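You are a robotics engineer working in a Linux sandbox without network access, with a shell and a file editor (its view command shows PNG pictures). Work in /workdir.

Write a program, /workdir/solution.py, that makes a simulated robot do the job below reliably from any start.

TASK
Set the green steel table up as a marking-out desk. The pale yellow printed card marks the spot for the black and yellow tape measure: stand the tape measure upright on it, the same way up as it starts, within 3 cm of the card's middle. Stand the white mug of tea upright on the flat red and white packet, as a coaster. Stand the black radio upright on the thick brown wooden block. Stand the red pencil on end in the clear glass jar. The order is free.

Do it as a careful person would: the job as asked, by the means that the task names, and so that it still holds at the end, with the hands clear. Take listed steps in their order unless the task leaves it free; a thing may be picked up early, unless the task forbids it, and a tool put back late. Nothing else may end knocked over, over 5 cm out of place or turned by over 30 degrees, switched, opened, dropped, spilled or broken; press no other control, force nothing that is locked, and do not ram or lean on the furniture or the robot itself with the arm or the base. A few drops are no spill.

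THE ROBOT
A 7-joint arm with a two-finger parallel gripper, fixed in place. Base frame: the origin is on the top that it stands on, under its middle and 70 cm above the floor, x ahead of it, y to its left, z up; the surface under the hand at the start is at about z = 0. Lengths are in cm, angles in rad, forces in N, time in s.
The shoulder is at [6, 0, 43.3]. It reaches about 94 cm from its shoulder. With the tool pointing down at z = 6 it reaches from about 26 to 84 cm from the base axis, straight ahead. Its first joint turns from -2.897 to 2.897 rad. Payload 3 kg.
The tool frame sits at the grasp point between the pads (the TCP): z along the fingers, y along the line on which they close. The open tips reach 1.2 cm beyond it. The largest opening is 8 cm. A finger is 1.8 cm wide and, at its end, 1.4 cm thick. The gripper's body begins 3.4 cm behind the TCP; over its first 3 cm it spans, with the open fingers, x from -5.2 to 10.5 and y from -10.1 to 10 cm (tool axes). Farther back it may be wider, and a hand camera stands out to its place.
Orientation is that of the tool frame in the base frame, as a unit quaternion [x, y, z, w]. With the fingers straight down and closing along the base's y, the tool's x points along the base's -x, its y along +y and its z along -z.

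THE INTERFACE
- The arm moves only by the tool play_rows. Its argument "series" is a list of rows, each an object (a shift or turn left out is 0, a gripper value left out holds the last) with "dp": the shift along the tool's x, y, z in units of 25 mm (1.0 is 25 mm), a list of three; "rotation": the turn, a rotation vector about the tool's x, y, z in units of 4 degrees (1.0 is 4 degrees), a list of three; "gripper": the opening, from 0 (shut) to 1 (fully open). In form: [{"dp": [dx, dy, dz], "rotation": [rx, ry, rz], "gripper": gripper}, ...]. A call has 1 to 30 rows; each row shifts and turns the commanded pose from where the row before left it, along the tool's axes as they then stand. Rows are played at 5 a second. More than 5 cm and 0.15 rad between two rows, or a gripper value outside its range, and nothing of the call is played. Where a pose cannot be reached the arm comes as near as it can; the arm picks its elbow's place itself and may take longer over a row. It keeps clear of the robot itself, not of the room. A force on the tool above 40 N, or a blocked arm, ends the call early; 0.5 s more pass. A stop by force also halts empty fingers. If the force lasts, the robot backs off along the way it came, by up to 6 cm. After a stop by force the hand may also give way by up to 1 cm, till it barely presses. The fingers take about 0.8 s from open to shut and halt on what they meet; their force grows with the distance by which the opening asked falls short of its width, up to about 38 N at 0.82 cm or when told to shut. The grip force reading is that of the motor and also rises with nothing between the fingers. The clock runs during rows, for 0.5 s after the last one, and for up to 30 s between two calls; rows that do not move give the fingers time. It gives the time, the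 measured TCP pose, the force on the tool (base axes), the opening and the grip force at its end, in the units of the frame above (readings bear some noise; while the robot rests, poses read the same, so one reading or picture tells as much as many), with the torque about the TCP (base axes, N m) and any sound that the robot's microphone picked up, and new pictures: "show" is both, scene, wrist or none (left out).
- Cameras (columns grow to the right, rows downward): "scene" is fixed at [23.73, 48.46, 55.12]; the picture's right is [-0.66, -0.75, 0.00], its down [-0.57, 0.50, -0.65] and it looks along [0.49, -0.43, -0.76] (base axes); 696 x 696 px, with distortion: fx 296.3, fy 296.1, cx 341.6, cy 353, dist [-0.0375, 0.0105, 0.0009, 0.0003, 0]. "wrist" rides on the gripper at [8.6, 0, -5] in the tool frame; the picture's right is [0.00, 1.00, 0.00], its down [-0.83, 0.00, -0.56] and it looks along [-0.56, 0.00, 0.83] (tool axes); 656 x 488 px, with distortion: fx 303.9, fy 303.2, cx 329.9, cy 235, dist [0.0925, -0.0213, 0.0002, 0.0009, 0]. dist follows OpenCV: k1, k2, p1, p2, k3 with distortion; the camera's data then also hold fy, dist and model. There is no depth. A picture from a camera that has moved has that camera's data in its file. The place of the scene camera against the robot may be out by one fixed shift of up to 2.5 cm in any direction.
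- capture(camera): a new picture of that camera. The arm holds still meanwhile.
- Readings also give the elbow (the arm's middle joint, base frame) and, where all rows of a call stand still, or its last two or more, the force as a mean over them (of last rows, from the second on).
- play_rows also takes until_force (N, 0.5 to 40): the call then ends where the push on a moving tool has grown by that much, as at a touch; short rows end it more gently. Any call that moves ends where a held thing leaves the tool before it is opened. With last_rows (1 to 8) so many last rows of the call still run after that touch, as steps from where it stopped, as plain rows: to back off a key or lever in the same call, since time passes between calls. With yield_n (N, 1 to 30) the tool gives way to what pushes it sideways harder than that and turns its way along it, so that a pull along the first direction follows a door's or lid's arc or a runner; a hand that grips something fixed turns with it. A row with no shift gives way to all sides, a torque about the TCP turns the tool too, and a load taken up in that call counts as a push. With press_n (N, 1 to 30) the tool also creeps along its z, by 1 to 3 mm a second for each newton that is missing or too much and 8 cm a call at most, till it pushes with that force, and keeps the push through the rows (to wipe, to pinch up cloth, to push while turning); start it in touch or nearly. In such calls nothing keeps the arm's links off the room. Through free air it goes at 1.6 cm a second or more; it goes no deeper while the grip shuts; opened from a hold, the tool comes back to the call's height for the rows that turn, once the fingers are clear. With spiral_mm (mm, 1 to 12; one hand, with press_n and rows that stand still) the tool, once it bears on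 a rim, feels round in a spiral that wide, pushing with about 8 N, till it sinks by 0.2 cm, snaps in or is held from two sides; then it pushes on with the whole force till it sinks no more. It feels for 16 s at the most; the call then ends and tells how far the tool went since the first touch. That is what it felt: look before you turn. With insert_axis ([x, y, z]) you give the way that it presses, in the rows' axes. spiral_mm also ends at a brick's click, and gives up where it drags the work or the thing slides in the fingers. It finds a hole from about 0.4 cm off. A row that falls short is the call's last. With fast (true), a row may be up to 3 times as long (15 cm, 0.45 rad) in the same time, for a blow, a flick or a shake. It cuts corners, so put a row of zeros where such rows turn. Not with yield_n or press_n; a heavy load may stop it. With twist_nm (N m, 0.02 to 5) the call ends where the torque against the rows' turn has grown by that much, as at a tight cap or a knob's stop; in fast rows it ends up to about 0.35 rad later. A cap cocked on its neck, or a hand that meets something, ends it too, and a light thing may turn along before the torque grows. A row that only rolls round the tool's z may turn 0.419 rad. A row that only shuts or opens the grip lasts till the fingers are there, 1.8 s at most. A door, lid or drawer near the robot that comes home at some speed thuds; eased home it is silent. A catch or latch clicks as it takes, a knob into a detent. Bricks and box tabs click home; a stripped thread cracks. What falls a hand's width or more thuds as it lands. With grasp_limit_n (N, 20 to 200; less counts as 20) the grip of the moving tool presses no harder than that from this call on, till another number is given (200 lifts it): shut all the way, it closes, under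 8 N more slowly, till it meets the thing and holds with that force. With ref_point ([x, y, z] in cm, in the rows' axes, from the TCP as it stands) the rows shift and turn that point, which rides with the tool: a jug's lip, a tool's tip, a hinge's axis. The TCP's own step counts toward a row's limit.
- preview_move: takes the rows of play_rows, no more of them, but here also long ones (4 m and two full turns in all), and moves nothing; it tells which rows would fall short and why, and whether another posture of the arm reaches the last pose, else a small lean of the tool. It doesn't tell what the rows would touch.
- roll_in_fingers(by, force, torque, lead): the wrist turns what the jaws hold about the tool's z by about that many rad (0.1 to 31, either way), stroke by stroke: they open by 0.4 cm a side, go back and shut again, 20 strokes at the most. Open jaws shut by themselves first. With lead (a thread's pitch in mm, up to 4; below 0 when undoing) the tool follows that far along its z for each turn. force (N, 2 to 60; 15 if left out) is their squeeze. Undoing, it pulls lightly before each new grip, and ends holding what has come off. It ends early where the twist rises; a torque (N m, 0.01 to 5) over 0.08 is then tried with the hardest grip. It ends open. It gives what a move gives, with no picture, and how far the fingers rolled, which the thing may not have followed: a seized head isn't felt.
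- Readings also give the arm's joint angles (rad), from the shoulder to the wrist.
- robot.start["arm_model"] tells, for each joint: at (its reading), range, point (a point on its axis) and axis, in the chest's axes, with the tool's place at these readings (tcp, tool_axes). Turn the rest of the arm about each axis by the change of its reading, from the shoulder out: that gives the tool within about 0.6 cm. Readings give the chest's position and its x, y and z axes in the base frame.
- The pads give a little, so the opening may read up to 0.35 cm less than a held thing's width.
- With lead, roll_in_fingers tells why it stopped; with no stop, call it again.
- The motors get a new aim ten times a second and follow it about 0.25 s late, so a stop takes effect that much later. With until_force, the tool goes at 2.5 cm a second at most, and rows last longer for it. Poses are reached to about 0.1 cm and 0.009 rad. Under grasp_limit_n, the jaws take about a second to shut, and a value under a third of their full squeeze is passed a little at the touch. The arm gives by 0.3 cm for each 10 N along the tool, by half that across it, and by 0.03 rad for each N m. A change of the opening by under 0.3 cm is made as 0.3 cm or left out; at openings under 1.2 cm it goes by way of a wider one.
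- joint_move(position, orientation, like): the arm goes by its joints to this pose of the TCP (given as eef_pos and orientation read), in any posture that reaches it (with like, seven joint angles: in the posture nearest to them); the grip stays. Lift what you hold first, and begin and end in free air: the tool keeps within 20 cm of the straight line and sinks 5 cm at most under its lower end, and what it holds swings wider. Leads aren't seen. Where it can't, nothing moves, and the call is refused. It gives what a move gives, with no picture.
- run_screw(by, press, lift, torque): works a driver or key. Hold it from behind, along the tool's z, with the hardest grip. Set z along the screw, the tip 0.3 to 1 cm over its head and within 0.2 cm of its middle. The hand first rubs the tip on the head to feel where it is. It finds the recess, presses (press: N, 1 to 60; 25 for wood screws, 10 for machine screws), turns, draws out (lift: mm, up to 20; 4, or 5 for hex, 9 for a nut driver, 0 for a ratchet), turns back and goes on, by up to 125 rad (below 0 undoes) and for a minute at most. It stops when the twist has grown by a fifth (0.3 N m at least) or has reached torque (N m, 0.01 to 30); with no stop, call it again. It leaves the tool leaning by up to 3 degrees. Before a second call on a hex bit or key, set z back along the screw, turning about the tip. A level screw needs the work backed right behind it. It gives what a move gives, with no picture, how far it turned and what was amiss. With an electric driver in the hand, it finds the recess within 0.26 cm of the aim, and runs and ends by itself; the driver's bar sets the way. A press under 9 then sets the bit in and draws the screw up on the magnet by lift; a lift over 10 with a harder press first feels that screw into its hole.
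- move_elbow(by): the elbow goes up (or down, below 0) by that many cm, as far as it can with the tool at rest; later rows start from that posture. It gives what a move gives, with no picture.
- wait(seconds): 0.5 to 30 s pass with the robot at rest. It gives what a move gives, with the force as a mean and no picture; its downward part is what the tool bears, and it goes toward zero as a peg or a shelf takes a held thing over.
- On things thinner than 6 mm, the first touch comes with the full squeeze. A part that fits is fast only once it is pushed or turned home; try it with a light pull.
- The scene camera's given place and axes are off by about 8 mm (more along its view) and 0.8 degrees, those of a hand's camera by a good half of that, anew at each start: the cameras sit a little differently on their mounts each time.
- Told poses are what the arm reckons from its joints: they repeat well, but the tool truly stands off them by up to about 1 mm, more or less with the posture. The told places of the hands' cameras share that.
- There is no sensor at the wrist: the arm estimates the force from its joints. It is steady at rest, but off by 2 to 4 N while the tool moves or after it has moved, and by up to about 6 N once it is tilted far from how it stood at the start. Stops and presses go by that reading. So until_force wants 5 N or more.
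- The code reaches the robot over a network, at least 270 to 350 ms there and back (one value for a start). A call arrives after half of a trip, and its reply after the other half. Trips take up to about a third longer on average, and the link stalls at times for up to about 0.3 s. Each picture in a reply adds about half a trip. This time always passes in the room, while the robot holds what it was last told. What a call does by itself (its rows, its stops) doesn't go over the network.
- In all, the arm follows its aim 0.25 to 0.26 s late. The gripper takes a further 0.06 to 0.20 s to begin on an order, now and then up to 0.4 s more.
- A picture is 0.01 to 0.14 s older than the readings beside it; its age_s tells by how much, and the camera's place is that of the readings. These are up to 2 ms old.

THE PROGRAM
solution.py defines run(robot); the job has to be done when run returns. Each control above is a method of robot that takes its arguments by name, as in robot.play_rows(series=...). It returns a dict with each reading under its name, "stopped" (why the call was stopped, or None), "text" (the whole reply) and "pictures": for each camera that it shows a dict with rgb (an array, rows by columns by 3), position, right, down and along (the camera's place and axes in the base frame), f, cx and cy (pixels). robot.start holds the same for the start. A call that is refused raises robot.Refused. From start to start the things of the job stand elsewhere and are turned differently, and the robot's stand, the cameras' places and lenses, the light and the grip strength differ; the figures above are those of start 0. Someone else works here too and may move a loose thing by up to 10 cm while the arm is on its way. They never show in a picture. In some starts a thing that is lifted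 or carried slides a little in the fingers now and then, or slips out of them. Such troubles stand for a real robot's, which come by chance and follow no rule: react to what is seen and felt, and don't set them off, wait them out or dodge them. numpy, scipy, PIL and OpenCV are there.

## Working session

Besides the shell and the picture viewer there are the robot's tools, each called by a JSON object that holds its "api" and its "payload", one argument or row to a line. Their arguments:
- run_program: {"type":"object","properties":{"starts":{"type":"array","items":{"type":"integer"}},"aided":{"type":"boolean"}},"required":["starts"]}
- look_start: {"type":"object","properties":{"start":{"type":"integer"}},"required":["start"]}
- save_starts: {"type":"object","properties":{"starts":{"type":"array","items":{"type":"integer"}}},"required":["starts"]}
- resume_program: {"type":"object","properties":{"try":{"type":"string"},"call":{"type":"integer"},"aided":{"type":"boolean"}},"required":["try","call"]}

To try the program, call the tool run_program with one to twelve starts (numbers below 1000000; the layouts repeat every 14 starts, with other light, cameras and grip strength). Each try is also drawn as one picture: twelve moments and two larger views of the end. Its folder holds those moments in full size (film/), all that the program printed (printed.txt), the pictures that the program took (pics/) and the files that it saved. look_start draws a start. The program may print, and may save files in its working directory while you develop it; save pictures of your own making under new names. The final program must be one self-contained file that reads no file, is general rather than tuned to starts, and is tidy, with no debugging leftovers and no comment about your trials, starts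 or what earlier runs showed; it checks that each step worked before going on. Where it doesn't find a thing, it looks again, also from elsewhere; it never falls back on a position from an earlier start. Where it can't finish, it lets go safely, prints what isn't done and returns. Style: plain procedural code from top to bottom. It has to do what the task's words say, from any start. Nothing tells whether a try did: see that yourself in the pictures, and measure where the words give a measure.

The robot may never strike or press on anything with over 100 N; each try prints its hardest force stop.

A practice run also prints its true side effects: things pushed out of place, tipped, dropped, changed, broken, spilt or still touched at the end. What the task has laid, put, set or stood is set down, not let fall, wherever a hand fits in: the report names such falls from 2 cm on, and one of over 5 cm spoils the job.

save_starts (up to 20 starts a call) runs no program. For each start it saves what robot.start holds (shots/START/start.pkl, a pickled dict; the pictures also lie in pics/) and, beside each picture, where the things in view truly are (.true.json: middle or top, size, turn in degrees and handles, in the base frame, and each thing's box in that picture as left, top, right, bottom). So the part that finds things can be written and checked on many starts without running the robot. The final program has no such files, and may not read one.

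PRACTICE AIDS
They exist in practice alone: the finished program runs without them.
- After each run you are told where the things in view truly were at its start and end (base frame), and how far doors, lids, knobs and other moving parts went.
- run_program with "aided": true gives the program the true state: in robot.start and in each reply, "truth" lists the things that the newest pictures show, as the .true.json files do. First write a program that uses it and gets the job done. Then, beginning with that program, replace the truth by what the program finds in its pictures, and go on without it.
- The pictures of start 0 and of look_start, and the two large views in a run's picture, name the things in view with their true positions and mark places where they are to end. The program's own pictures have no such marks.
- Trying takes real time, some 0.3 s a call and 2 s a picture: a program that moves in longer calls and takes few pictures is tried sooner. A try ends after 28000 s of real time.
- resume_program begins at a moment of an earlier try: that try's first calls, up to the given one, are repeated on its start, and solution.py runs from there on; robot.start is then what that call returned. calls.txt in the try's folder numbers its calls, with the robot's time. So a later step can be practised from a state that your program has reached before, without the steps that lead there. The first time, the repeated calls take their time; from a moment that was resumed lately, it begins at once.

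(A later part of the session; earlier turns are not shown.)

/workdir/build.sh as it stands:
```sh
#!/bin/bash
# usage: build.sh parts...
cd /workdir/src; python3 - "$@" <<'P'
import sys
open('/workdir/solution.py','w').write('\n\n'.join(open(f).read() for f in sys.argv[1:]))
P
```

```bash
cd /workdir && cat src/30_arm.py src/40_plan.py
```

```text
# ---------------------------------------------------------------------------
# The arm's kinematics and its room to move
# ---------------------------------------------------------------------------

ARM = {}

# Each thing's bulk in its own frame: (round, middle, half size).
SOLIDS = {
    "card": [],
    "packet": [(False, (0, 0, 1.25), (5.5, 5.5, 1.25))],
    "block": [(False, (0, 0, 3), (14, 7, 3))],
    "jar": [(True, (0, 0, 4.5), (3.5, 3.5, 4.5))],
    "pencil": [(False, (0, 0, 0.4), (5.5, 0.65, 0.4))],
    "tape": [(False, (0, 0, 2.2), (3.6, 1.7, 2.2)), (False, (0, 0, 5.5), (2.4, 1.7, 1.2))],
    "mug": [(True, (0, 0, 4.75), (4.0, 4.0, 4.75)), (False, (5.8, 0, 5.3), (1.8, 0.8, 3.2))],
    "radio": [(False, (0, 0, 7.9), (13, 4.4, 7.9)), (False, (0, 0, 17.4), (9.6, 0.7, 1.7)),
              (False, (0, 0, 5.6), (12, 6, 1.5))],
}
STAND = [(False, (-2.5, 3.5, 5), (18, 18.5, 5.3)), (True, (6, 0, 25), (9, 9, 25)),
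         (True, (-16, 16.5, 50), (5, 5, 50))]

PALM = np.vstack([
    lattice((-2.2, 0, 2.2), np.linspace(-10.1, 10.1, 9), (-3.4,)),
    lattice((-3.2, 3.2), np.linspace(-10.1, 10.1, 7), (-6.5, -10)),
    lattice((-5.2,), (-3, 0, 3), (-3.4, -6.5, -10)),
    lattice((5.5, 8, 10.5), (-2.6, 0, 2.6), (-3.4,)),
    lattice((7, 11), (-2.6, 2.6), (-6.5,)),
])


def finger_points(gap):
    half = np.vstack([lattice((-0.9, 0.9), (gap / 2, gap / 2 + 1.4), (1.2, -0.6)),
                      lattice((-1, 1), (gap / 2 + 0.6, gap / 2 + 2.6), (-2.4,))])
    return np.vstack([half, half * (1, -1, 1)])


def solid_points(name):
    """Points over the outside of a thing, in its own frame."""
    points = []
    for is_round, middle, half in SOLIDS[name]:
        steps = [np.linspace(-h, h, int(np.ceil(h / 1.6)) + 1) for h in half]
        if is_round:
            part = np.vstack([ring(half[0], z, 12) for z in steps[2]])
        else:
            part = lattice(*steps)
            part = part[(np.abs(part) > np.array(half) - 1e-6).any(1)]
        points.append(part + middle)
    return np.vstack(points)


def solid_distance(points, solids, pose):
    local = (points - pose[:3, 3]) @ pose[:3, :3]
    nearest = np.full(points.shape[:-1], 50.0)
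    for is_round, middle, half in solids:
        out = np.abs(local - middle)
        if is_round:
            out = np.stack([np.hypot(out[..., 0], out[..., 1]) - half[0], out[..., 2] - half[2]], -1)
        else:
            out = out - half
        nearest = np.minimum(nearest, np.linalg.norm(np.maximum(out, 0), axis=-1) + np.minimum(out.max(-1), 0))
    return nearest


def room_distance(points, things, skip=None):
    """How far points are from the stand, the clutter on the table and the things."""
    nearest = np.minimum(solid_distance(points, STAND, np.eye(4)), clutter_distance(points))
    for name, pose in things.items():
        if name != skip and SOLIDS[name]:
            nearest = np.minimum(nearest, solid_distance(points, SOLIDS[name], pose))
    return nearest


def load_arm(start):
    model = start["arm_model"]
    chest = np.eye(4)
    chest[:3, :3] = np.array(start["chest axes"], float).T
    chest[:3, 3] = start["chest position"]
    tool = np.eye(4)
    tool[:3, :3] = Rotation.from_matrix(np.array(model["tool_axes"], float).T).as_matrix()
    tool[:3, 3] = model["tcp"]
    axes = np.array(model["axis"], float) @ chest[:3, :3].T
    axes /= np.linalg.norm(axes, axis=1, keepdims=True)
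    ARM.update(at=np.array(model["at"], float), range=np.array(model["range"], float), axes=axes,
               points=apply(chest, model["point"]), tool=chest @ tool,
               cross=np.array([np.cross(np.eye(3), axis) for axis in axes]))
    ARM["shoulder"] = ARM["points"][1]
    upper, fore = ARM["points"][3] - ARM["shoulder"], ARM["points"][4] - ARM["points"][3]
    ARM["span"] = np.linalg.norm(upper) + np.linalg.norm(fore)


def forward(joints):
    """Tool poses, joint points and joint axes for rows of joint angles."""
    count = len(joints)
    link = np.tile(np.eye(4), (count, 1, 1))
    points, axes = np.empty((count, 7, 3)), np.empty((count, 7, 3))
    for i in range(7):
        axes[:, i] = link[:, :3, :3] @ ARM["axes"][i]
        points[:, i] = link[:, :3, :3] @ ARM["points"][i] + link[:, :3, 3]
        angle, cross = (joints[:, i] - ARM["at"][i])[:, None, None], ARM["cross"][i]
        step = np.tile(np.eye(4), (count, 1, 1))
        step[:, :3, :3] += np.sin(angle) * cross + (1 - np.cos(angle)) * (cross @ cross)
        step[:, :3, 3] = ARM["points"][i] - step[:, :3, :3] @ ARM["points"][i]
        link = link @ step
    return link @ ARM["tool"], points, axes


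def azimuth(poses):
    return np.arctan2(poses[..., 1, 3] - ARM["shoulder"][1], poses[..., 0, 3] - ARM["shoulder"][0])


def radius(poses):
    return np.linalg.norm(poses[..., :2, 3] - ARM["shoulder"][:2], axis=-1)


def inverse(poses, joints=None, rounds=40):
    """Joint angles, with the elbow up, for tool poses; and whether they reach them."""
    low, high = ARM["range"][:, 0] + 0.04, ARM["range"][:, 1] - 0.04
    low[3] = 0.5
    if joints is None:
        middle = ARM["range"][6].mean()
        joints = np.tile([0, 0.5, 0, 1.8, 0, 0.9, 0], (len(poses), 1))
        joints[:, 0] = azimuth(poses)
        joints[:, 6] = middle + wrap(azimuth(poses) - heading(poses, 1) + np.pi / 2 - middle)
    for step in range(rounds + 1):
        joints = np.clip(joints, low, high)
        tool, points, axes = forward(joints)
        spin = np.einsum("nij,nj->ni", tool[:, :3, :3], rotation_between(tool, poses))
        error = np.hstack([poses[:, :3, 3] - tool[:, :3, 3], 25 * spin])
        if step == rounds:
            return joints, np.linalg.norm(error, axis=1) < 0.12
        jacobian = np.concatenate([np.cross(axes, tool[:, None, :3, 3] - points), 25 * axes], 2)
        pull = np.zeros_like(joints)
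        if step < rounds - 5:
            pull[:, 2], pull[:, 4] = -0.3 * joints[:, 2], -0.03 * joints[:, 4]
        error -= np.einsum("nij,ni->nj", jacobian, pull)
        normal = np.swapaxes(jacobian, 1, 2) @ jacobian + 0.6 * np.eye(6)
        change = pull + (jacobian @ np.linalg.solve(normal, error[..., None]))[..., 0]
        joints = joints + change / np.maximum(1, np.abs(change).max(1, keepdims=True) / 0.35)


def arm_balls(joints):
    """Middles and radii of balls that cover the wrist and the forearm."""
    tool, points, axes = forward(joints)
    tcp, along, elbow, wrist = tool[:, :3, 3], tool[:, :3, 2], points[:, 3], points[:, 4]
    middles = [tcp - 13 * along, tcp - 19 * along, tcp - 25 * along, (tcp - 21 * along + wrist) / 2, wrist,
               wrist + 8 * axes[:, 5], wrist + 7 * axes[:, 5] - 9 * axes[:, 4],
               wrist + 4 * axes[:, 5] - 18 * axes[:, 4], wrist - 27 * axes[:, 4], elbow]
    return np.stack(middles, 1), np.array([5.2, 5.5, 5.5, 6, 6, 6, 5.5, 6.5, 7, 9])


def strain(joints):
    """A cost that grows toward the joints' limits and toward a stretched arm."""
    margin = np.minimum(joints - ARM["range"][:, 0], ARM["range"][:, 1] - joints)
    return (12 * (np.maximum(0.45 - margin, 0) ** 2).sum(1) + 6 * np.maximum(1.1 - joints[:, 3], 0) ** 2
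            + 0.1 * joints[:, 4] ** 2)


def clearance(poses, joints, things, name, grasps=None, target=None):
    """The least room round the hand and the arm, and round the held thing if grasps are given."""
    others = {key: pose for key, pose in things.items() if key != name}
    palm, (middles, radii) = apply(poses, PALM), arm_balls(joints)
    middles, radii = middles[:, :-2], radii[:-2] + 0.5
    rooms = [room_distance(palm, others), palm[..., 2], room_distance(middles, others) - radii, middles[..., 2] - radii,
             room_distance(apply(poses, finger_points(OPENING[name])), others) + 0.4]
    if grasps is not None:
        rooms.append(room_distance(apply(poses @ np.linalg.inv(grasps), solid_points(name)), others, skip=target))
    elif name in things:
        rooms += [3 * solid_distance(palm, SOLIDS[name], things[name]) - 1,
                  solid_distance(middles, SOLIDS[name], things[name]) - radii]
    return np.hstack(rooms).min(1)
# ---------------------------------------------------------------------------
# Choosing grasps, places and the ways between them
# ---------------------------------------------------------------------------

TARGET = {"mug": "packet", "tape": "card", "pencil": "jar", "radio": "block"}
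TOP = {"block": 6.0, "packet": 2.5, "card": 0.1, "jar": 0.4}
OPENING = {"radio": 3.6, "mug": 3.2, "tape": 6.2, "pencil": 3.6}
HOVER = 9.0
STATION_HEIGHT = 40.0
LEAST_ROOM = 0.5


def degrees(first, last, step):
    return np.radians(np.arange(first, last + 1, step))


def tip_depth(tilt):
    """How far the fingertips reach below the TCP when the tool tilts about the line on which they close."""
    return 1.2 * np.cos(tilt) + 0.9 * abs(np.sin(tilt))


def grasp_choices(name):
    """Tool poses in the thing's frame, each with a cost."""
    choices = []
    if name == "tape":
        for flip, pitch in product((0, np.pi), degrees(-60, 60, 10)):
            choices.append((shift(z=3.2) @ turn(z=flip) @ DOWN @ turn(y=pitch) @ shift(z=-1.3), abs(pitch)))
    elif name == "radio":
        # Where there is room the fingers shut under the bar, which then hangs on them; else they pinch it.
        for along, flip, pitch, roll in product((0, -1.5, 1.5), (0, np.pi), degrees(-5, 10, 5), degrees(-15, 15, 5)):
            depth = 2.6 - tip_depth(pitch) - 2.4 * abs(roll)
            grasp = shift(along, 0, 18.4) @ turn(z=flip) @ turn(x=roll) @ shift(z=-depth) @ DOWN @ turn(y=pitch)
            choices.append((grasp, abs(along) + 3 * abs(pitch) + 14 * abs(roll)))
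        for flip, pitch, roll in product((0, np.pi), degrees(-10, 20, 5), degrees(-30, 30, 10)):
            grasp = shift(z=18.4) @ turn(z=flip) @ turn(x=roll) @ DOWN @ turn(y=pitch) @ shift(z=0.3 - abs(pitch))
            choices.append((grasp, 16 + 2 * abs(pitch) + 5 * abs(roll)))
    elif name == "mug":
        for spot, flip, pitch in product(degrees(45, 315, 15), (0, np.pi), degrees(-40, 40, 10)):
            grasp = turn(z=spot) @ shift(3.75, 0, 9.5) @ turn(z=np.pi / 2 + flip) @ DOWN
            depth = 2.3 - 2.1 * abs(pitch)
            choices.append((grasp @ shift(-0.3 * pitch, 0, depth) @ turn(y=pitch), 4 * abs(pitch)))
    elif name == "pencil":
        for end, flip, lean in product((0, np.pi), (0, np.pi), degrees(0, 35, 5)):
            grasp = turn(z=end) @ shift(4.4 + np.sin(lean), 0, tip_depth(lean) + 0.1) @ turn(y=lean) @ turn(z=flip) @ DOWN
            choices.append((grasp, end / 2 + 3 * abs(lean - 0.3)))
    return choices


def spare_grasp_choices(name):
    """Further grasps that serve to bring a thing to a better spot on the table."""
    choices = []
    if name == "mug":
        for flip, lean in product((0, np.pi), degrees(30, 80, 5)):
            choices.append((shift(7.2, 0, 6.2) @ turn(y=lean) @ turn(z=flip) @ DOWN, abs(lean - 0.9)))
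    elif name == "pencil":
        for along, flip, lean, roll in product((-5, -2.5, 0, 2.5, 5), (0, np.pi), degrees(-60, 60, 15), degrees(-12, 12, 12)):
            height = tip_depth(lean) + 2.6 * abs(np.sin(roll)) + 0.1
            grasp = shift(along + np.sin(lean), 0, height) @ turn(x=roll) @ turn(y=lean) @ turn(z=flip) @ DOWN
            choices.append((grasp, abs(lean) + 0.1 * abs(along) + 12 * abs(roll)))
    return choices


def goal_choices(name, target_pose, grasp):
    """Poses in which the thing may end on its target, each with a cost."""
    base = target_pose @ shift(z=TOP[TARGET[name]])
    if name == "radio":
        return [(base @ shift(x, y) @ turn(z=flip + yaw), abs(x) + abs(y) + 12 * abs(yaw))
                for x, y, flip, yaw in product((0, -1.5, 1.5), (0, -1.5, 1.5), (0, np.pi), degrees(-7, 7, 7))
                if not (y and yaw)]
    upright = np.eye(4)
    if name == "pencil":
        upright = shift(z=5.5) @ turn(y=-np.sign(grasp[0, 3]) * np.pi / 2) @ shift(z=-0.4)
    return [(base @ turn(z=yaw) @ upright, 0.0) for yaw in degrees(0, 345, 15)]


def raised(poses, by):
    poses = poses.copy()
    poses[..., 2, 3] += by
    return poses


def backed_off(poses, by):
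    """The poses drawn back, half upward and half along the fingers."""
    way = np.array([0, 0, 1.0]) - poses[..., :3, 2]
    poses = poses.copy()
    poses[..., :3, 3] += by * way / np.linalg.norm(way, axis=-1, keepdims=True)
    return poses


def station(poses):
    """The poses lifted clear of everything and drawn in to an easy reach."""
    scale = np.clip(radius(poses), 42, 66) / radius(poses)
    poses = poses.copy()
    poses[..., :2, 3] = ARM["shoulder"][:2] + (poses[..., :2, 3] - ARM["shoulder"][:2]) * scale[..., None]
    poses[..., 2, 3] = STATION_HEIGHT
    return poses


def way_out(pose):
    """Corners of the empty hand's way from a grasp up to its station."""
    corners = [pose, backed_off(pose, 4.2)]
    for height in (pose[2, 3] + HOVER, 27.0):
        step = max(0.0, height - corners[-1][2, 3])
        corner = backed_off(corners[-1], step)
        inward = 0.4 * step * np.clip((radius(corner) - 70) / 8, 0, 1) * (corner[2, 3] > 18)
        corner[:2, 3] -= inward * (corner[:2, 3] - ARM["shoulder"][:2]) / radius(corner)
        corners.append(corner)
    return corners + [station(corners[-1])]


def line(a, b, shares):
    spin = rotation_between(a, b)
    poses = np.tile(a, (len(shares), 1, 1))
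    poses[:, :3, :3] = a[:3, :3] @ Rotation.from_rotvec(np.outer(shares, spin)).as_matrix()
    poses[:, :3, 3] += np.outer(shares, b[:3, 3] - a[:3, 3])
    return poses


def sample(corners, count=3):
    return np.vstack([line(a, b, np.arange(1, count + 1) / count) for a, b in zip(corners, corners[1:])])


def swing(a, b, yaw, shares):
    """Poses from a to b round the robot, turning about the vertical by about yaw."""
    yaw += wrap(heading(b, 1) - heading(a, 1) - yaw)
    poses = line(a, turn(z=-yaw) @ b, shares)
    poses[:, :3, :3] = Rotation.from_rotvec(np.outer(shares, (0, 0, yaw))).as_matrix() @ poses[:, :3, :3]
    angle = azimuth(a) + shares * (azimuth(b) - azimuth(a))
    reach = radius(a) + shares * (radius(b) - radius(a))
    poses[:, :2, 3] = ARM["shoulder"][:2] + reach[:, None] * np.stack([np.cos(angle), np.sin(angle)], 1)
    return poses


def carry_ends(name, start, grasp, goal, lift):
    """The tool poses between which the thing is swung, with its underside no lower than lift."""
    place = goal @ grasp
    height = max(tool[2, 3] + max(0.0, lift - apply(tool @ np.linalg.inv(grasp), solid_points(name))[:, 2].min())
                 for tool in (start, place))
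    up = raised(start, height - start[2, 3])
    up[:2, 3] += np.clip(33 - radius(up), 0, 3) * (up[:2, 3] - ARM["shoulder"][:2]) / radius(up)
    return up, raised(place, height - place[2, 3])


def rate(poses, things, name, grasps=None, target=None):
    """Joint angles for the poses and their costs, infinite where out of reach or too tight."""
    joints, reached = inverse(poses)
    cost = np.full(len(poses), np.inf)
    if reached.any():
        room = clearance(poses[reached], joints[reached], things, name, None if grasps is None else grasps[reached], target)
        cost[reached] = np.where(room > LEAST_ROOM, strain(joints[reached]) + 0.8 * np.maximum(2.2 - room, 0) ** 2, np.inf)
    return joints, cost


def follow(paths, joints, things, name, grasps=None, target=None):
    """The least room along each path (minus infinity where the arm cannot follow it), and the last joint angles."""
    room = np.full(len(paths), np.inf)
    for step in range(paths.shape[1]):
        before = joints
        joints, reached = inverse(paths[:, step], joints, 14)
        reached &= np.abs(joints - before).max(1) < 1.0
        here = clearance(paths[:, step], joints, things, name, grasps, target)
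        room = np.minimum(room, np.where(reached, here, -np.inf))
    return room, joints


def plan_picks(name, things, choices, batch=16):
    """Yields the grasps that the hand can come down to, the best first, with the arm's postures."""
    if choices:
        grasps, costs = (np.array(column) for column in zip(*choices))
        starts = things[name] @ grasps
        joints, cost = rate(starts, things, name)
        order = [i for i in np.argsort(cost + costs) if np.isfinite(cost[i])]
        for best in (order[k:k + batch] for k in range(0, len(order), batch)):
            room, high = follow(np.array([sample(way_out(starts[i]), 2) for i in best]), joints[best], things, name)
            yield [dict(name=name, grasp=grasps[i], start=starts[i], joints=joints[i], posture=posture, cost=cost[i] + costs[i])
                   for i, free, posture in zip(best, room, high) if free > LEAST_ROOM]


def plan_carry(picks, things, target, spots=(), slide=False, most=40):
    """Ways to take the thing from each pick to its target, or to spots on the table; the best first."""
    if not picks:
        return []
    name = picks[0]["name"]
    plans = [dict(pick, goal=goal, target=target, cost=pick["cost"] + cost) for pick in picks
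             for goal, cost in (goal_choices(name, things[target], pick["grasp"]) if target else spots)]
    places = np.array([plan["goal"] @ plan["grasp"] for plan in plans])
    joints, costs = rate(places, things, name, np.array([plan["grasp"] for plan in plans]), target)
    for plan, place, there, cost in zip(plans, places, joints, costs):
        twist = there[6] - plan["joints"][6]
        plan.update(place=place, cost=plan["cost"] + cost + 0.3 * abs(twist),
                    yaw=azimuth(place) - azimuth(plan["start"]) - twist)
    plans = sorted((plan for plan in plans if np.isfinite(plan["cost"])), key=lambda plan: plan["cost"])[:most]
    lowest = 11.5 if target == "jar" else max(TOP.get(target, 0), TIMBER) + 2.5
    others, good = {key: pose for key, pose in things.items() if key != name}, []
    for lift in (0.0,) if slide else lowest + np.array([0, 4, 8, 12, 17, 23]):
        extra = 0.08 * max(0.0, lift - lowest)
        if not plans or good and good[0]["cost"] < plans[0]["cost"] + extra:
            break
        ends = [carry_ends(name, plan["start"], plan["grasp"], plan["goal"], lift) for plan in plans]
        joints, held = (np.array([plan[key] for plan in plans]) for key in ("joints", "grasp"))
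        up = np.array([sample([plan["start"], a]) for plan, (a, _) in zip(plans, ends)])
        across = np.array([swing(a, b, plan["yaw"], np.arange(1, 15) / 14) for plan, (a, b) in zip(plans, ends)])
        down = np.array([sample([b, plan["place"]], 4) for plan, (_, b) in zip(plans, ends)])
        out = np.array([sample(way_out(plan["place"]), 2) for plan in plans])
        room_up, joints = follow(up, joints, things, name, held, target)
        room_across, joints = follow(across, joints, things, name, held)
        room_down, joints = follow(down, joints, things, name, held, target)
        room_out, _ = follow(out, joints, others, name)
        clear = np.min([room_up, room_across - (0 if slide else 1.2), room_down, room_out], axis=0) > LEAST_ROOM
        good += [dict(plan, lift=lift, cost=plan["cost"] + extra) for plan, ok in zip(plans, clear) if ok]
        good.sort(key=lambda plan: plan["cost"])
        plans = [plan for plan, ok in zip(plans, clear) if not ok]
    return good


def plan_job(name, things):
    """Ways to pick the thing up and set it on its target, the best first."""
    plans = []
    for picks in plan_picks(name, things, grasp_choices(name)):
        if plans and picks and plans[0]["cost"] < picks[0]["cost"] + 2:
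            break
        plans = sorted(plans + plan_carry(picks, things, TARGET[name]), key=lambda plan: plan["cost"])
    return plans


def free_spots(name, things, yaws, most=12):
    """Clear, well reached poses on the table near the thing, each with a cost."""
    here = things[name]
    spots = np.array([shift(x, y, 0) for x, y, _ in lattice(*[np.arange(-28, 29, 4)] * 2, (0,)) + here[:3, 3]])
    others = {key: pose for key, pose in things.items() if key != name}
    room = room_distance(spots[:, :3, 3], others)
    if "card" in things:
        room = np.minimum(room, np.linalg.norm(spots[:, :2, 3] - things["card"][:2, 3], axis=1) - 6)
    room -= np.linalg.norm(BODY[name][:, :2], axis=1).max()
    edge = cv2.boxPoints(cv2.minAreaRect(TABLE["outline"].astype(np.float32)))
    inside = np.array([cv2.pointPolygonTest(edge, spot[:2, 3].tolist(), True) for spot in spots])
    cost = (0.08 * np.linalg.norm(spots[:, :2, 3] - here[:2, 3], axis=1) + 0.3 * np.maximum(9 - room, 0)
            + 0.3 * np.maximum(np.abs(radius(spots) - 58) - 18, 0))
    best = [i for i in np.argsort(cost) if room[i] > 1.5 and inside[i] > (16 if name == "radio" else 9)][:most]
    return [(spots[i] @ turn(z=heading(here, 1) - np.pi / 2 + yaw), cost[i] + 0.3 * abs(yaw)) for i in best for yaw in yaws]


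def plan_detour(name, things):
    """A way to bring a thing to a spot from which its job can be done; the mug may be slid there by its handle."""
    turns = degrees(-90, 90, 45)
    attempts = [(grasp_choices(name), turns, False), (spare_grasp_choices(name), turns, False)]
    if name == "mug":
        attempts[1] = (spare_grasp_choices(name), (0.0,), True)
    for choices, yaws, slide in attempts:
        picks = next(filter(None, plan_picks(name, things, choices, 8)), [])
        spots, tried = free_spots(name, things, yaws), []
        for plan in plan_carry(picks, things, None, spots, slide, 80) if spots else ():
            if len(tried) < 10 and not any(near(plan["goal"], goal, 5, 0.5) for goal in tried):
                tried.append(plan["goal"])
                if plan_job(name, {**things, name: plan["goal"]}):
                    return [plan]
    return []


def plan_order(todo, things, known):
    """The easiest order of the jobs and its cost; known holds what has been worked out already."""
    if todo and todo not in known:
        options = []
        for name in todo:
            plans = plan_job(name, things)
            goal = plans[0]["goal"] if plans else goal_choices(name, things[TARGET[name]], shift(1))[0][0]
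            cost, rest = plan_order(tuple(other for other in todo if other != name), {**things, name: goal}, known)
            options.append((cost + (plans[0]["cost"] if plans else 40), [name, *rest]))
        known[todo] = min(options, key=lambda option: round(option[0], 1))
    return known.get(todo, (0.0, []))
```

```bash
cd /workdir && cat lib.py t19.py t11.py data.py mk.sh; ls runs | tail -5
```

```text
# loads the parts into one namespace (dev)
import time,pickle,os,sys,glob,json
from data import load
from devlib import truth_things,layout,NAMES
from mont import mont
for _f in sorted(glob.glob('/workdir/src/[0-8]*.py')): exec(compile(open(_f).read(),_f,'exec'))
def reset(start):
    load_arm(start); TABLE['outline']=np.array(start['eef_pos'][:2])+ring(18,0,8)[:,:2]
    MOUNT.update(wrist=np.zeros(6),scene=np.zeros(6)); TABLE.update(wrist=np.array([4.8,.07,.3,1.]),scene=np.array([4.8,.07,.3,1.]))
def show(view,table=(4.8,.0,.25)):
    c=view['colour']+np.float32(table)
    M=np.linalg.inv(np.float32([[1 / 3, 1, 0.5], [1 / 3, -1, 0.5], [1 / 3, 0, -1]]))
    return np.ascontiguousarray(np.clip(np.exp(c@M)-8,0,255).astype(np.uint8)[...,::-1])
RUNS=(1,2,3,5,6,7,8,9,10,11,12,13)

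def survey_views(L):
    R=[r for r in L if r.get('pictures')]; V=[]
    for k,r in enumerate(R[:5]):
        for cam in ('wrist','scene') if k in (0,1,4) else ('wrist',):
            V.append(read_view(cam,r)); outline_table(V)
    return R,V
np.set_printoptions(suppress=True,linewidth=220,precision=2)
def dataset(s):
    D=pickle.load(open(f'/workdir/ds/{s}.pkl','rb')); MOUNT.update(wrist=D[0]['mount'][:6],scene=D[0]['mount'][6:]); TABLE['outline']=D[-1]['outline']
    for d in D: d['view']['colour']=d['view']['colour'].astype(np.float32)
    return D
def draw(view,T,im=None,col=(255,0,255),k=1):
    im=show(view) if im is None else im
    P=projection(view)
    if k!=1: im=cv2.resize(im,None,fx=k,fy=k,interpolation=cv2.INTER_CUBIC)
    for n,pose in T.items():
        for pts in [BODY[n]]+([PARTS[n]] if n in PARTS else []):
            px,d=project(P,apply(pose,pts))
            if (d>1).all(): cv2.polylines(im,[cv2.convexHull(np.round(((px+.5)*k-.5)*8).astype(np.int32))],True,col,1,cv2.LINE_AA,3)
    return im
def err(n,P,Q):
    per={'packet':90,'mug':360,'jar':1e-6}.get(n,180); a=np.degrees(heading(P)-heading(Q))
    return np.linalg.norm((P-Q)[:2,3]),abs((a+per/2)%per-per/2)
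# false-alarm test of tracking on the recorded views
from lib import *
from collections import Counter
C=Counter()
for s in RUNS:
    D=dataset(s)
    for k in sorted({d['k'] for d in D}):
        ds=[d for d in D if d['k']==k]; T=ds[0]['T']; V=[d['view'] for d in ds]
        if 'pencil' in ds[0]['bad'] or k<5: continue
        held=[n for n in TARGET if ds[0]['gap']<3.3 and T[n][2,3]>.3 and np.linalg.norm(T[n][:2,3]-ds[0]['tool'][:2,3])<9]
        for n in T:
            if n in held or n in ds[0]['bad']: continue
            P,q,sight=fit(n,T[n],V,T); e=err(n,P,T[n])[0]
            if sight>.25:
                C[n]+=1
                if q<.55 or e>.8: print(s,k,n,'q%.2f sight %.2f err %.1f'%(q,sight,e),'held',held,len(V),end=' | ')
    print()
print(C)
from lib import *
def crops(s,n,ks,pose=None,size=110,cams=('wrist','scene')):
    out=[]
    for d in dataset(s):
        if d['k'] not in ks or d['view']['camera'] not in cams: continue
        v=d['view']; P=d['T'][n]; px,dep=project(projection(v),apply(P,BODY[n]))
        c=px.mean(0); h=max(np.ptp(px,axis=0).max()*.8,25)
        if dep.min()<2 or not(0<c[0]<v['free'].shape[1] and 0<c[1]<v['free'].shape[0]): continue
        A=np.float32([[size/h,0,size-c[0]*size/h],[0,size/h,size-c[1]*size/h]])
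        a=cv2.warpAffine(show(v)//np.where(v['free']>0,1,2).astype(np.uint8)[...,None],A,(2*size,2*size),flags=cv2.INTER_CUBIC)
        b=cv2.cvtColor(cv2.warpAffine(((likeness(v,n)+1)*127).astype(np.uint8),A,(2*size,2*size)),cv2.COLOR_GRAY2BGR)
        cv2.polylines(b,[cv2.convexHull((px@A[:,:2].T+A[:,2]).astype(np.int32))],True,(255,0,255))
        cv2.putText(b,'%d k%d %s'%(s,d['k'],v['camera'][0]),(3,14),0,.5,(0,255,0)); out.append(np.vstack([a,b]))
    return out
if __name__=='__main__':
    mont(crops(2,'tape',range(5))[:4]+crops(7,'mug',range(5))[:4]+crops(5,'radio',range(5))[:3]+crops(1,'radio',range(5))[:5],8,'v/a.png')
import pickle,cv2,numpy as np,glob
def load(run,s):
    L=pickle.load(open(glob.glob(f'/workdir/runs/{run}_start{s}/log.pkl')[0],'rb'))
    out=[]
    for e in L:
        r=e[2] if isinstance(e,tuple) else e
        for p in (r.get('pictures') or {}).values():
            if 'png' in p: p['rgb']=cv2.imdecode(p.pop('png'),1)
        out.append(r)
    return out
#!/bin/bash
cd /workdir/src; P=$(ls [0-8]*.py); [ "$1" = final ] || P="$P dev_log.py"; ../build.sh $P; python3 -m pyflakes ../solution.py 2>/dev/null; python3 -c "import ast;ast.parse(open('../solution.py').read())"; wc -l ../solution.py
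004_start6
004_start7
004_start8
004_start9
005_start8
```

```bash
cd /workdir && ./mk.sh && time python3 t19.py
```

```text
1413 ../solution.py
1 10 radio q0.35 sight 0.41 err 1.8 held ['mug'] 1 | 1 11 radio q0.25 sight 0.34 err 1.5 held ['mug'] 1 | 1 12 radio q0.19 sight 0.27 err 1.7 held ['mug'] 1 | 1 13 radio q0.51 sight 0.34 err 1.4 held ['mug'] 1 | 1 20 card q0.40 sight 0.66 err 0.1 held ['tape'] 1 | 1 21 card q0.34 sight 0.64 err 0.1 held [] 1 | 1 22 card q0.53 sight 0.77 err 0.1 held [] 1 | 1 36 mug q0.70 sight 0.48 err 1.2 held ['pencil'] 1 | 
2 8 card q0.22 sight 0.62 err 2.2 held [] 1 | 2 9 card q0.19 sight 0.78 err 2.1 held [] 1 | 2 20 mug q0.32 sight 0.38 err 0.1 held ['tape'] 1 | 2 21 mug q0.29 sight 0.27 err 2.0 held ['tape'] 1 | 2 23 mug q0.35 sight 0.41 err 0.4 held [] 1 | 2 27 radio q0.92 sight 0.38 err 1.2 held [] 1 | 2 33 mug q0.62 sight 0.33 err 2.4 held [] 1 | 2 35 jar q0.02 sight 0.80 err 2.9 held [] 1 | 2 37 mug q0.54 sight 0.66 err 0.1 held ['pencil'] 1 | 
3 10 jar q0.51 sight 0.83 err 0.2 held ['mug'] 1 | 3 15 jar q0.36 sight 1.00 err 0.3 held [] 2 | 3 20 mug q0.76 sight 0.39 err 3.6 held [] 1 | 3 26 mug q0.65 sight 0.34 err 1.5 held ['radio'] 1 | 3 31 mug q0.50 sight 0.36 err 2.4 held [] 1 | 3 33 mug q0.56 sight 0.47 err 3.9 held [] 1 | 3 35 packet q0.61 sight 0.41 err 2.1 held [] 1 | 3 35 jar q0.42 sight 0.38 err 0.2 held [] 1 | 3 37 radio q0.91 sight 0.38 err 1.4 held ['pencil'] 1 | 
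5 10 radio q0.80 sight 0.34 err 4.0 held [] 1 | 5 11 radio q0.53 sight 0.36 err 1.2 held [] 1 | 5 19 jar q0.42 sight 0.34 err 2.0 held ['tape'] 1 | 5 20 card q0.53 sight 0.59 err 0.1 held [] 1 | 5 21 block q0.14 sight 0.30 err 0.1 held [] 1 | 5 22 card q0.35 sight 0.44 err 0.1 held [] 1 | 5 23 card q0.46 sight 0.28 err 0.1 held [] 1 | 
6 22 card q0.48 sight 0.64 err 0.1 held [] 1 | 6 33 card q0.52 sight 0.69 err 0.1 held [] 1 | 6 34 card q0.51 sight 0.52 err 0.1 held [] 1 | 6 37 mug q0.53 sight 0.66 err 0.2 held ['pencil'] 1 | 
7 9 radio q1.00 sight 0.64 err 0.8 held ['mug'] 2 | 7 22 card q0.51 sight 0.83 err 0.1 held [] 1 | 7 22 mug q0.51 sight 0.42 err 1.2 held [] 1 | 7 31 block q0.00 sight 0.31 err 0.1 held [] 1 | 
8 14 mug q0.87 sight 0.30 err 1.1 held [] 1 | 8 21 card q0.36 sight 0.64 err 0.1 held [] 1 | 8 26 radio q0.75 sight 0.33 err 1.2 held [] 1 | 
9 23 tape q0.79 sight 1.00 err 0.8 held [] 1 | 9 24 tape q0.82 sight 0.61 err 1.1 held [] 1 | 9 31 card q0.54 sight 0.73 err 0.1 held [] 1 | 9 32 mug q0.77 sight 0.41 err 0.8 held [] 1 | 9 34 packet q0.99 sight 0.33 err 1.5 held [] 1 | 9 36 mug q0.40 sight 0.38 err 1.0 held ['pencil'] 1 | 9 36 radio q0.78 sight 0.48 err 1.6 held ['pencil'] 1 | 
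10 5 block q0.04 sight 0.33 err 0.3 held [] 1 | 10 7 jar q0.44 sight 0.92 err 0.1 held [] 1 | 10 8 jar q0.48 sight 1.00 err 0.1 held [] 1 | 10 10 block q0.01 sight 0.27 err 0.0 held [] 1 | 10 11 block q0.45 sight 0.44 err 0.2 held [] 1 | 10 30 block q0.33 sight 0.52 err 0.4 held [] 1 | 10 31 jar q0.38 sight 0.47 err 0.2 held [] 1 | 10 33 jar q0.19 sight 0.48 err 0.3 held [] 1 | 10 34 radio q0.77 sight 0.38 err 1.2 held ['pencil'] 1 | 10 34 block q0.48 sight 0.59 err 0.3 held ['pencil'] 1 | 
11 13 card q0.42 sight 0.64 err 0.1 held [] 1 | 11 14 card q0.50 sight 0.86 err 0.1 held [] 1 | 11 15 card q0.42 sight 1.45 err 0.0 held [] 2 | 11 16 tape q0.48 sight 0.64 err 0.1 held [] 1 | 11 16 card q0.21 sight 0.55 err 0.1 held [] 1 | 11 17 tape q0.54 sight 0.41 err 0.1 held [] 1 | 11 17 card q0.09 sight 0.34 err 0.2 held [] 1 | 11 18 tape q0.53 sight 0.41 err 0.1 held [] 1 | 11 18 card q0.23 sight 0.47 err 0.1 held [] 1 | 11 19 card q0.41 sight 0.73 err 0.1 held ['radio'] 1 | 11 28 card q0.16 sight 0.34 err 0.1 held ['pencil'] 1 | 
12 21 card q0.46 sight 0.66 err 0.0 held [] 1 | 
13 10 mug q0.52 sight 1.00 err 0.6 held [] 1 | 
Counter({'pencil': 154, 'packet': 149, 'card': 137, 'tape': 119, 'jar': 116, 'mug': 90, 'radio': 84, 'block': 62})
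real	0m12.242s
user	0m11.012s
sys	0m1.198s
```

{"api": "run_program", "payload": {
  "starts": [1,2]
}}

```text
start 1: the program ran to its end; ended at 306 s after 105 calls; force stops 0; side effects: none; picture: runs/006_start1/film.png
truly, at the start (base frame, cm): tape measure middle [32.1, -64.9, 3.3], turned 0.0 degrees; job card middle [51.3, -39.7, 0.0], turned 2.0 degrees; mug middle [62.7, -58.4, 4.8], turned 34.0 degrees; disc packet middle [44.7, -27.4, 1.3], turned 177.0 degrees; radio middle [36.6, 10.7, 9.6], turned -65.0 degrees; timber offcut middle [62.8, -3.1, 3.0], turned 81.0 degrees; carpenter pencil middle [25.8, -28.3, 0.4], turned -14.0 degrees; brush jar top [35.0, -13.2, 0.4], turned 62.0 degrees
truly, at the end (base frame, cm): tape measure middle [51.2, -39.8, 3.4], turned 92.0 degrees; job card middle [51.3, -39.7, 0.0], turned 2.0 degrees; mug middle [45.8, -26.0, 7.2], turned 42.0 degrees; disc packet middle [44.7, -27.5, 1.2], turned 177.0 degrees; radio middle [63.7, -3.3, 15.6], turned -99.0 degrees; timber offcut middle [62.8, -3.1, 3.0], turned 81.0 degrees; carpenter pencil middle [34.9, -12.9, 5.9], turned -58.0 degrees; brush jar top [35.0, -13.2, 0.4], turned 61.0 degrees; radio tuning knob middle [57.0, -12.3, 11.6], turned to 0.0 degrees (shut 0.0, open 270.0); radio volume knob middle [57.7, -7.6, 11.6], turned to 0.0 degrees (shut 0.0, open 270.0); brush jar middle [35.0, -13.2, 4.5], turned 61.0 degrees
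truly, parts that move: radio tuning knob turns from 0 (shut) to 270 (open) degrees: 0 at the start, 0 to 0 on the way, 0 at the end; radio volume knob turns from 0 (shut) to 270 (open) degrees: 0 at the start, 0 to 0 on the way, 0 at the end

start 2: the program ran to its end; ended at 455 s after 144 calls; force stops 0; side effects: none; picture: runs/006_start2/film.png
truly, at the start (base frame, cm): tape measure middle [90.4, -3.7, 3.3], turned 45.0 degrees; job card middle [74.0, 11.5, 0.0], turned -9.0 degrees; mug middle [86.6, 2.8, 4.8], turned -139.0 degrees; disc packet middle [79.8, 30.5, 1.3], turned 150.0 degrees; radio middle [25.2, 28.0, 9.6], turned 123.0 degrees; timber offcut middle [48.1, 60.2, 3.0], turned 96.0 degrees; carpenter pencil middle [62.7, 34.3, 0.4], turned 88.0 degrees; brush jar top [64.7, 45.9, 0.4], turned -133.0 degrees; radio volume knob middle [26.7, 35.1, 5.6], turned to 0.0 degrees (shut 0.0, open 270.0); radio tuning knob middle [24.2, 39.1, 5.6], turned to 0.0 degrees (shut 0.0, open 270.0)
truly, at the end (base frame, cm): tape measure middle [90.4, -3.7, 3.3], turned 45.0 degrees; job card middle [74.0, 11.5, 0.0], turned -9.0 degrees; mug middle [78.6, 29.0, 7.2], turned -121.0 degrees; disc packet middle [79.8, 30.5, 1.2], turned 150.0 degrees; radio middle [47.9, 60.3, 15.6], turned 96.0 degrees; timber offcut middle [48.1, 60.2, 3.0], turned 96.0 degrees; carpenter pencil middle [64.7, 46.0, 5.9], turned -29.0 degrees; brush jar top [64.8, 45.9, 0.4], turned -133.0 degrees; brush jar middle [64.8, 45.9, 4.5], turned -133.0 degrees; radio volume knob middle [52.5, 66.0, 11.6], turned to 0.0 degrees (shut 0.0, open 270.0); radio tuning knob middle [52.0, 70.7, 11.6], turned to 0.0 degrees (shut 0.0, open 270.0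)
truly, parts that move: radio volume knob turns from 0 (shut) to 270 (open) degrees: 0 at the start, 0 to 0 on the way, 0 at the end; radio tuning knob turns from 0 (shut) to 270 (open) degrees: 0 at the start, 0 to 0 on the way, 0 at the end
Not done: the tape is not seen standing in its place at the card.
```

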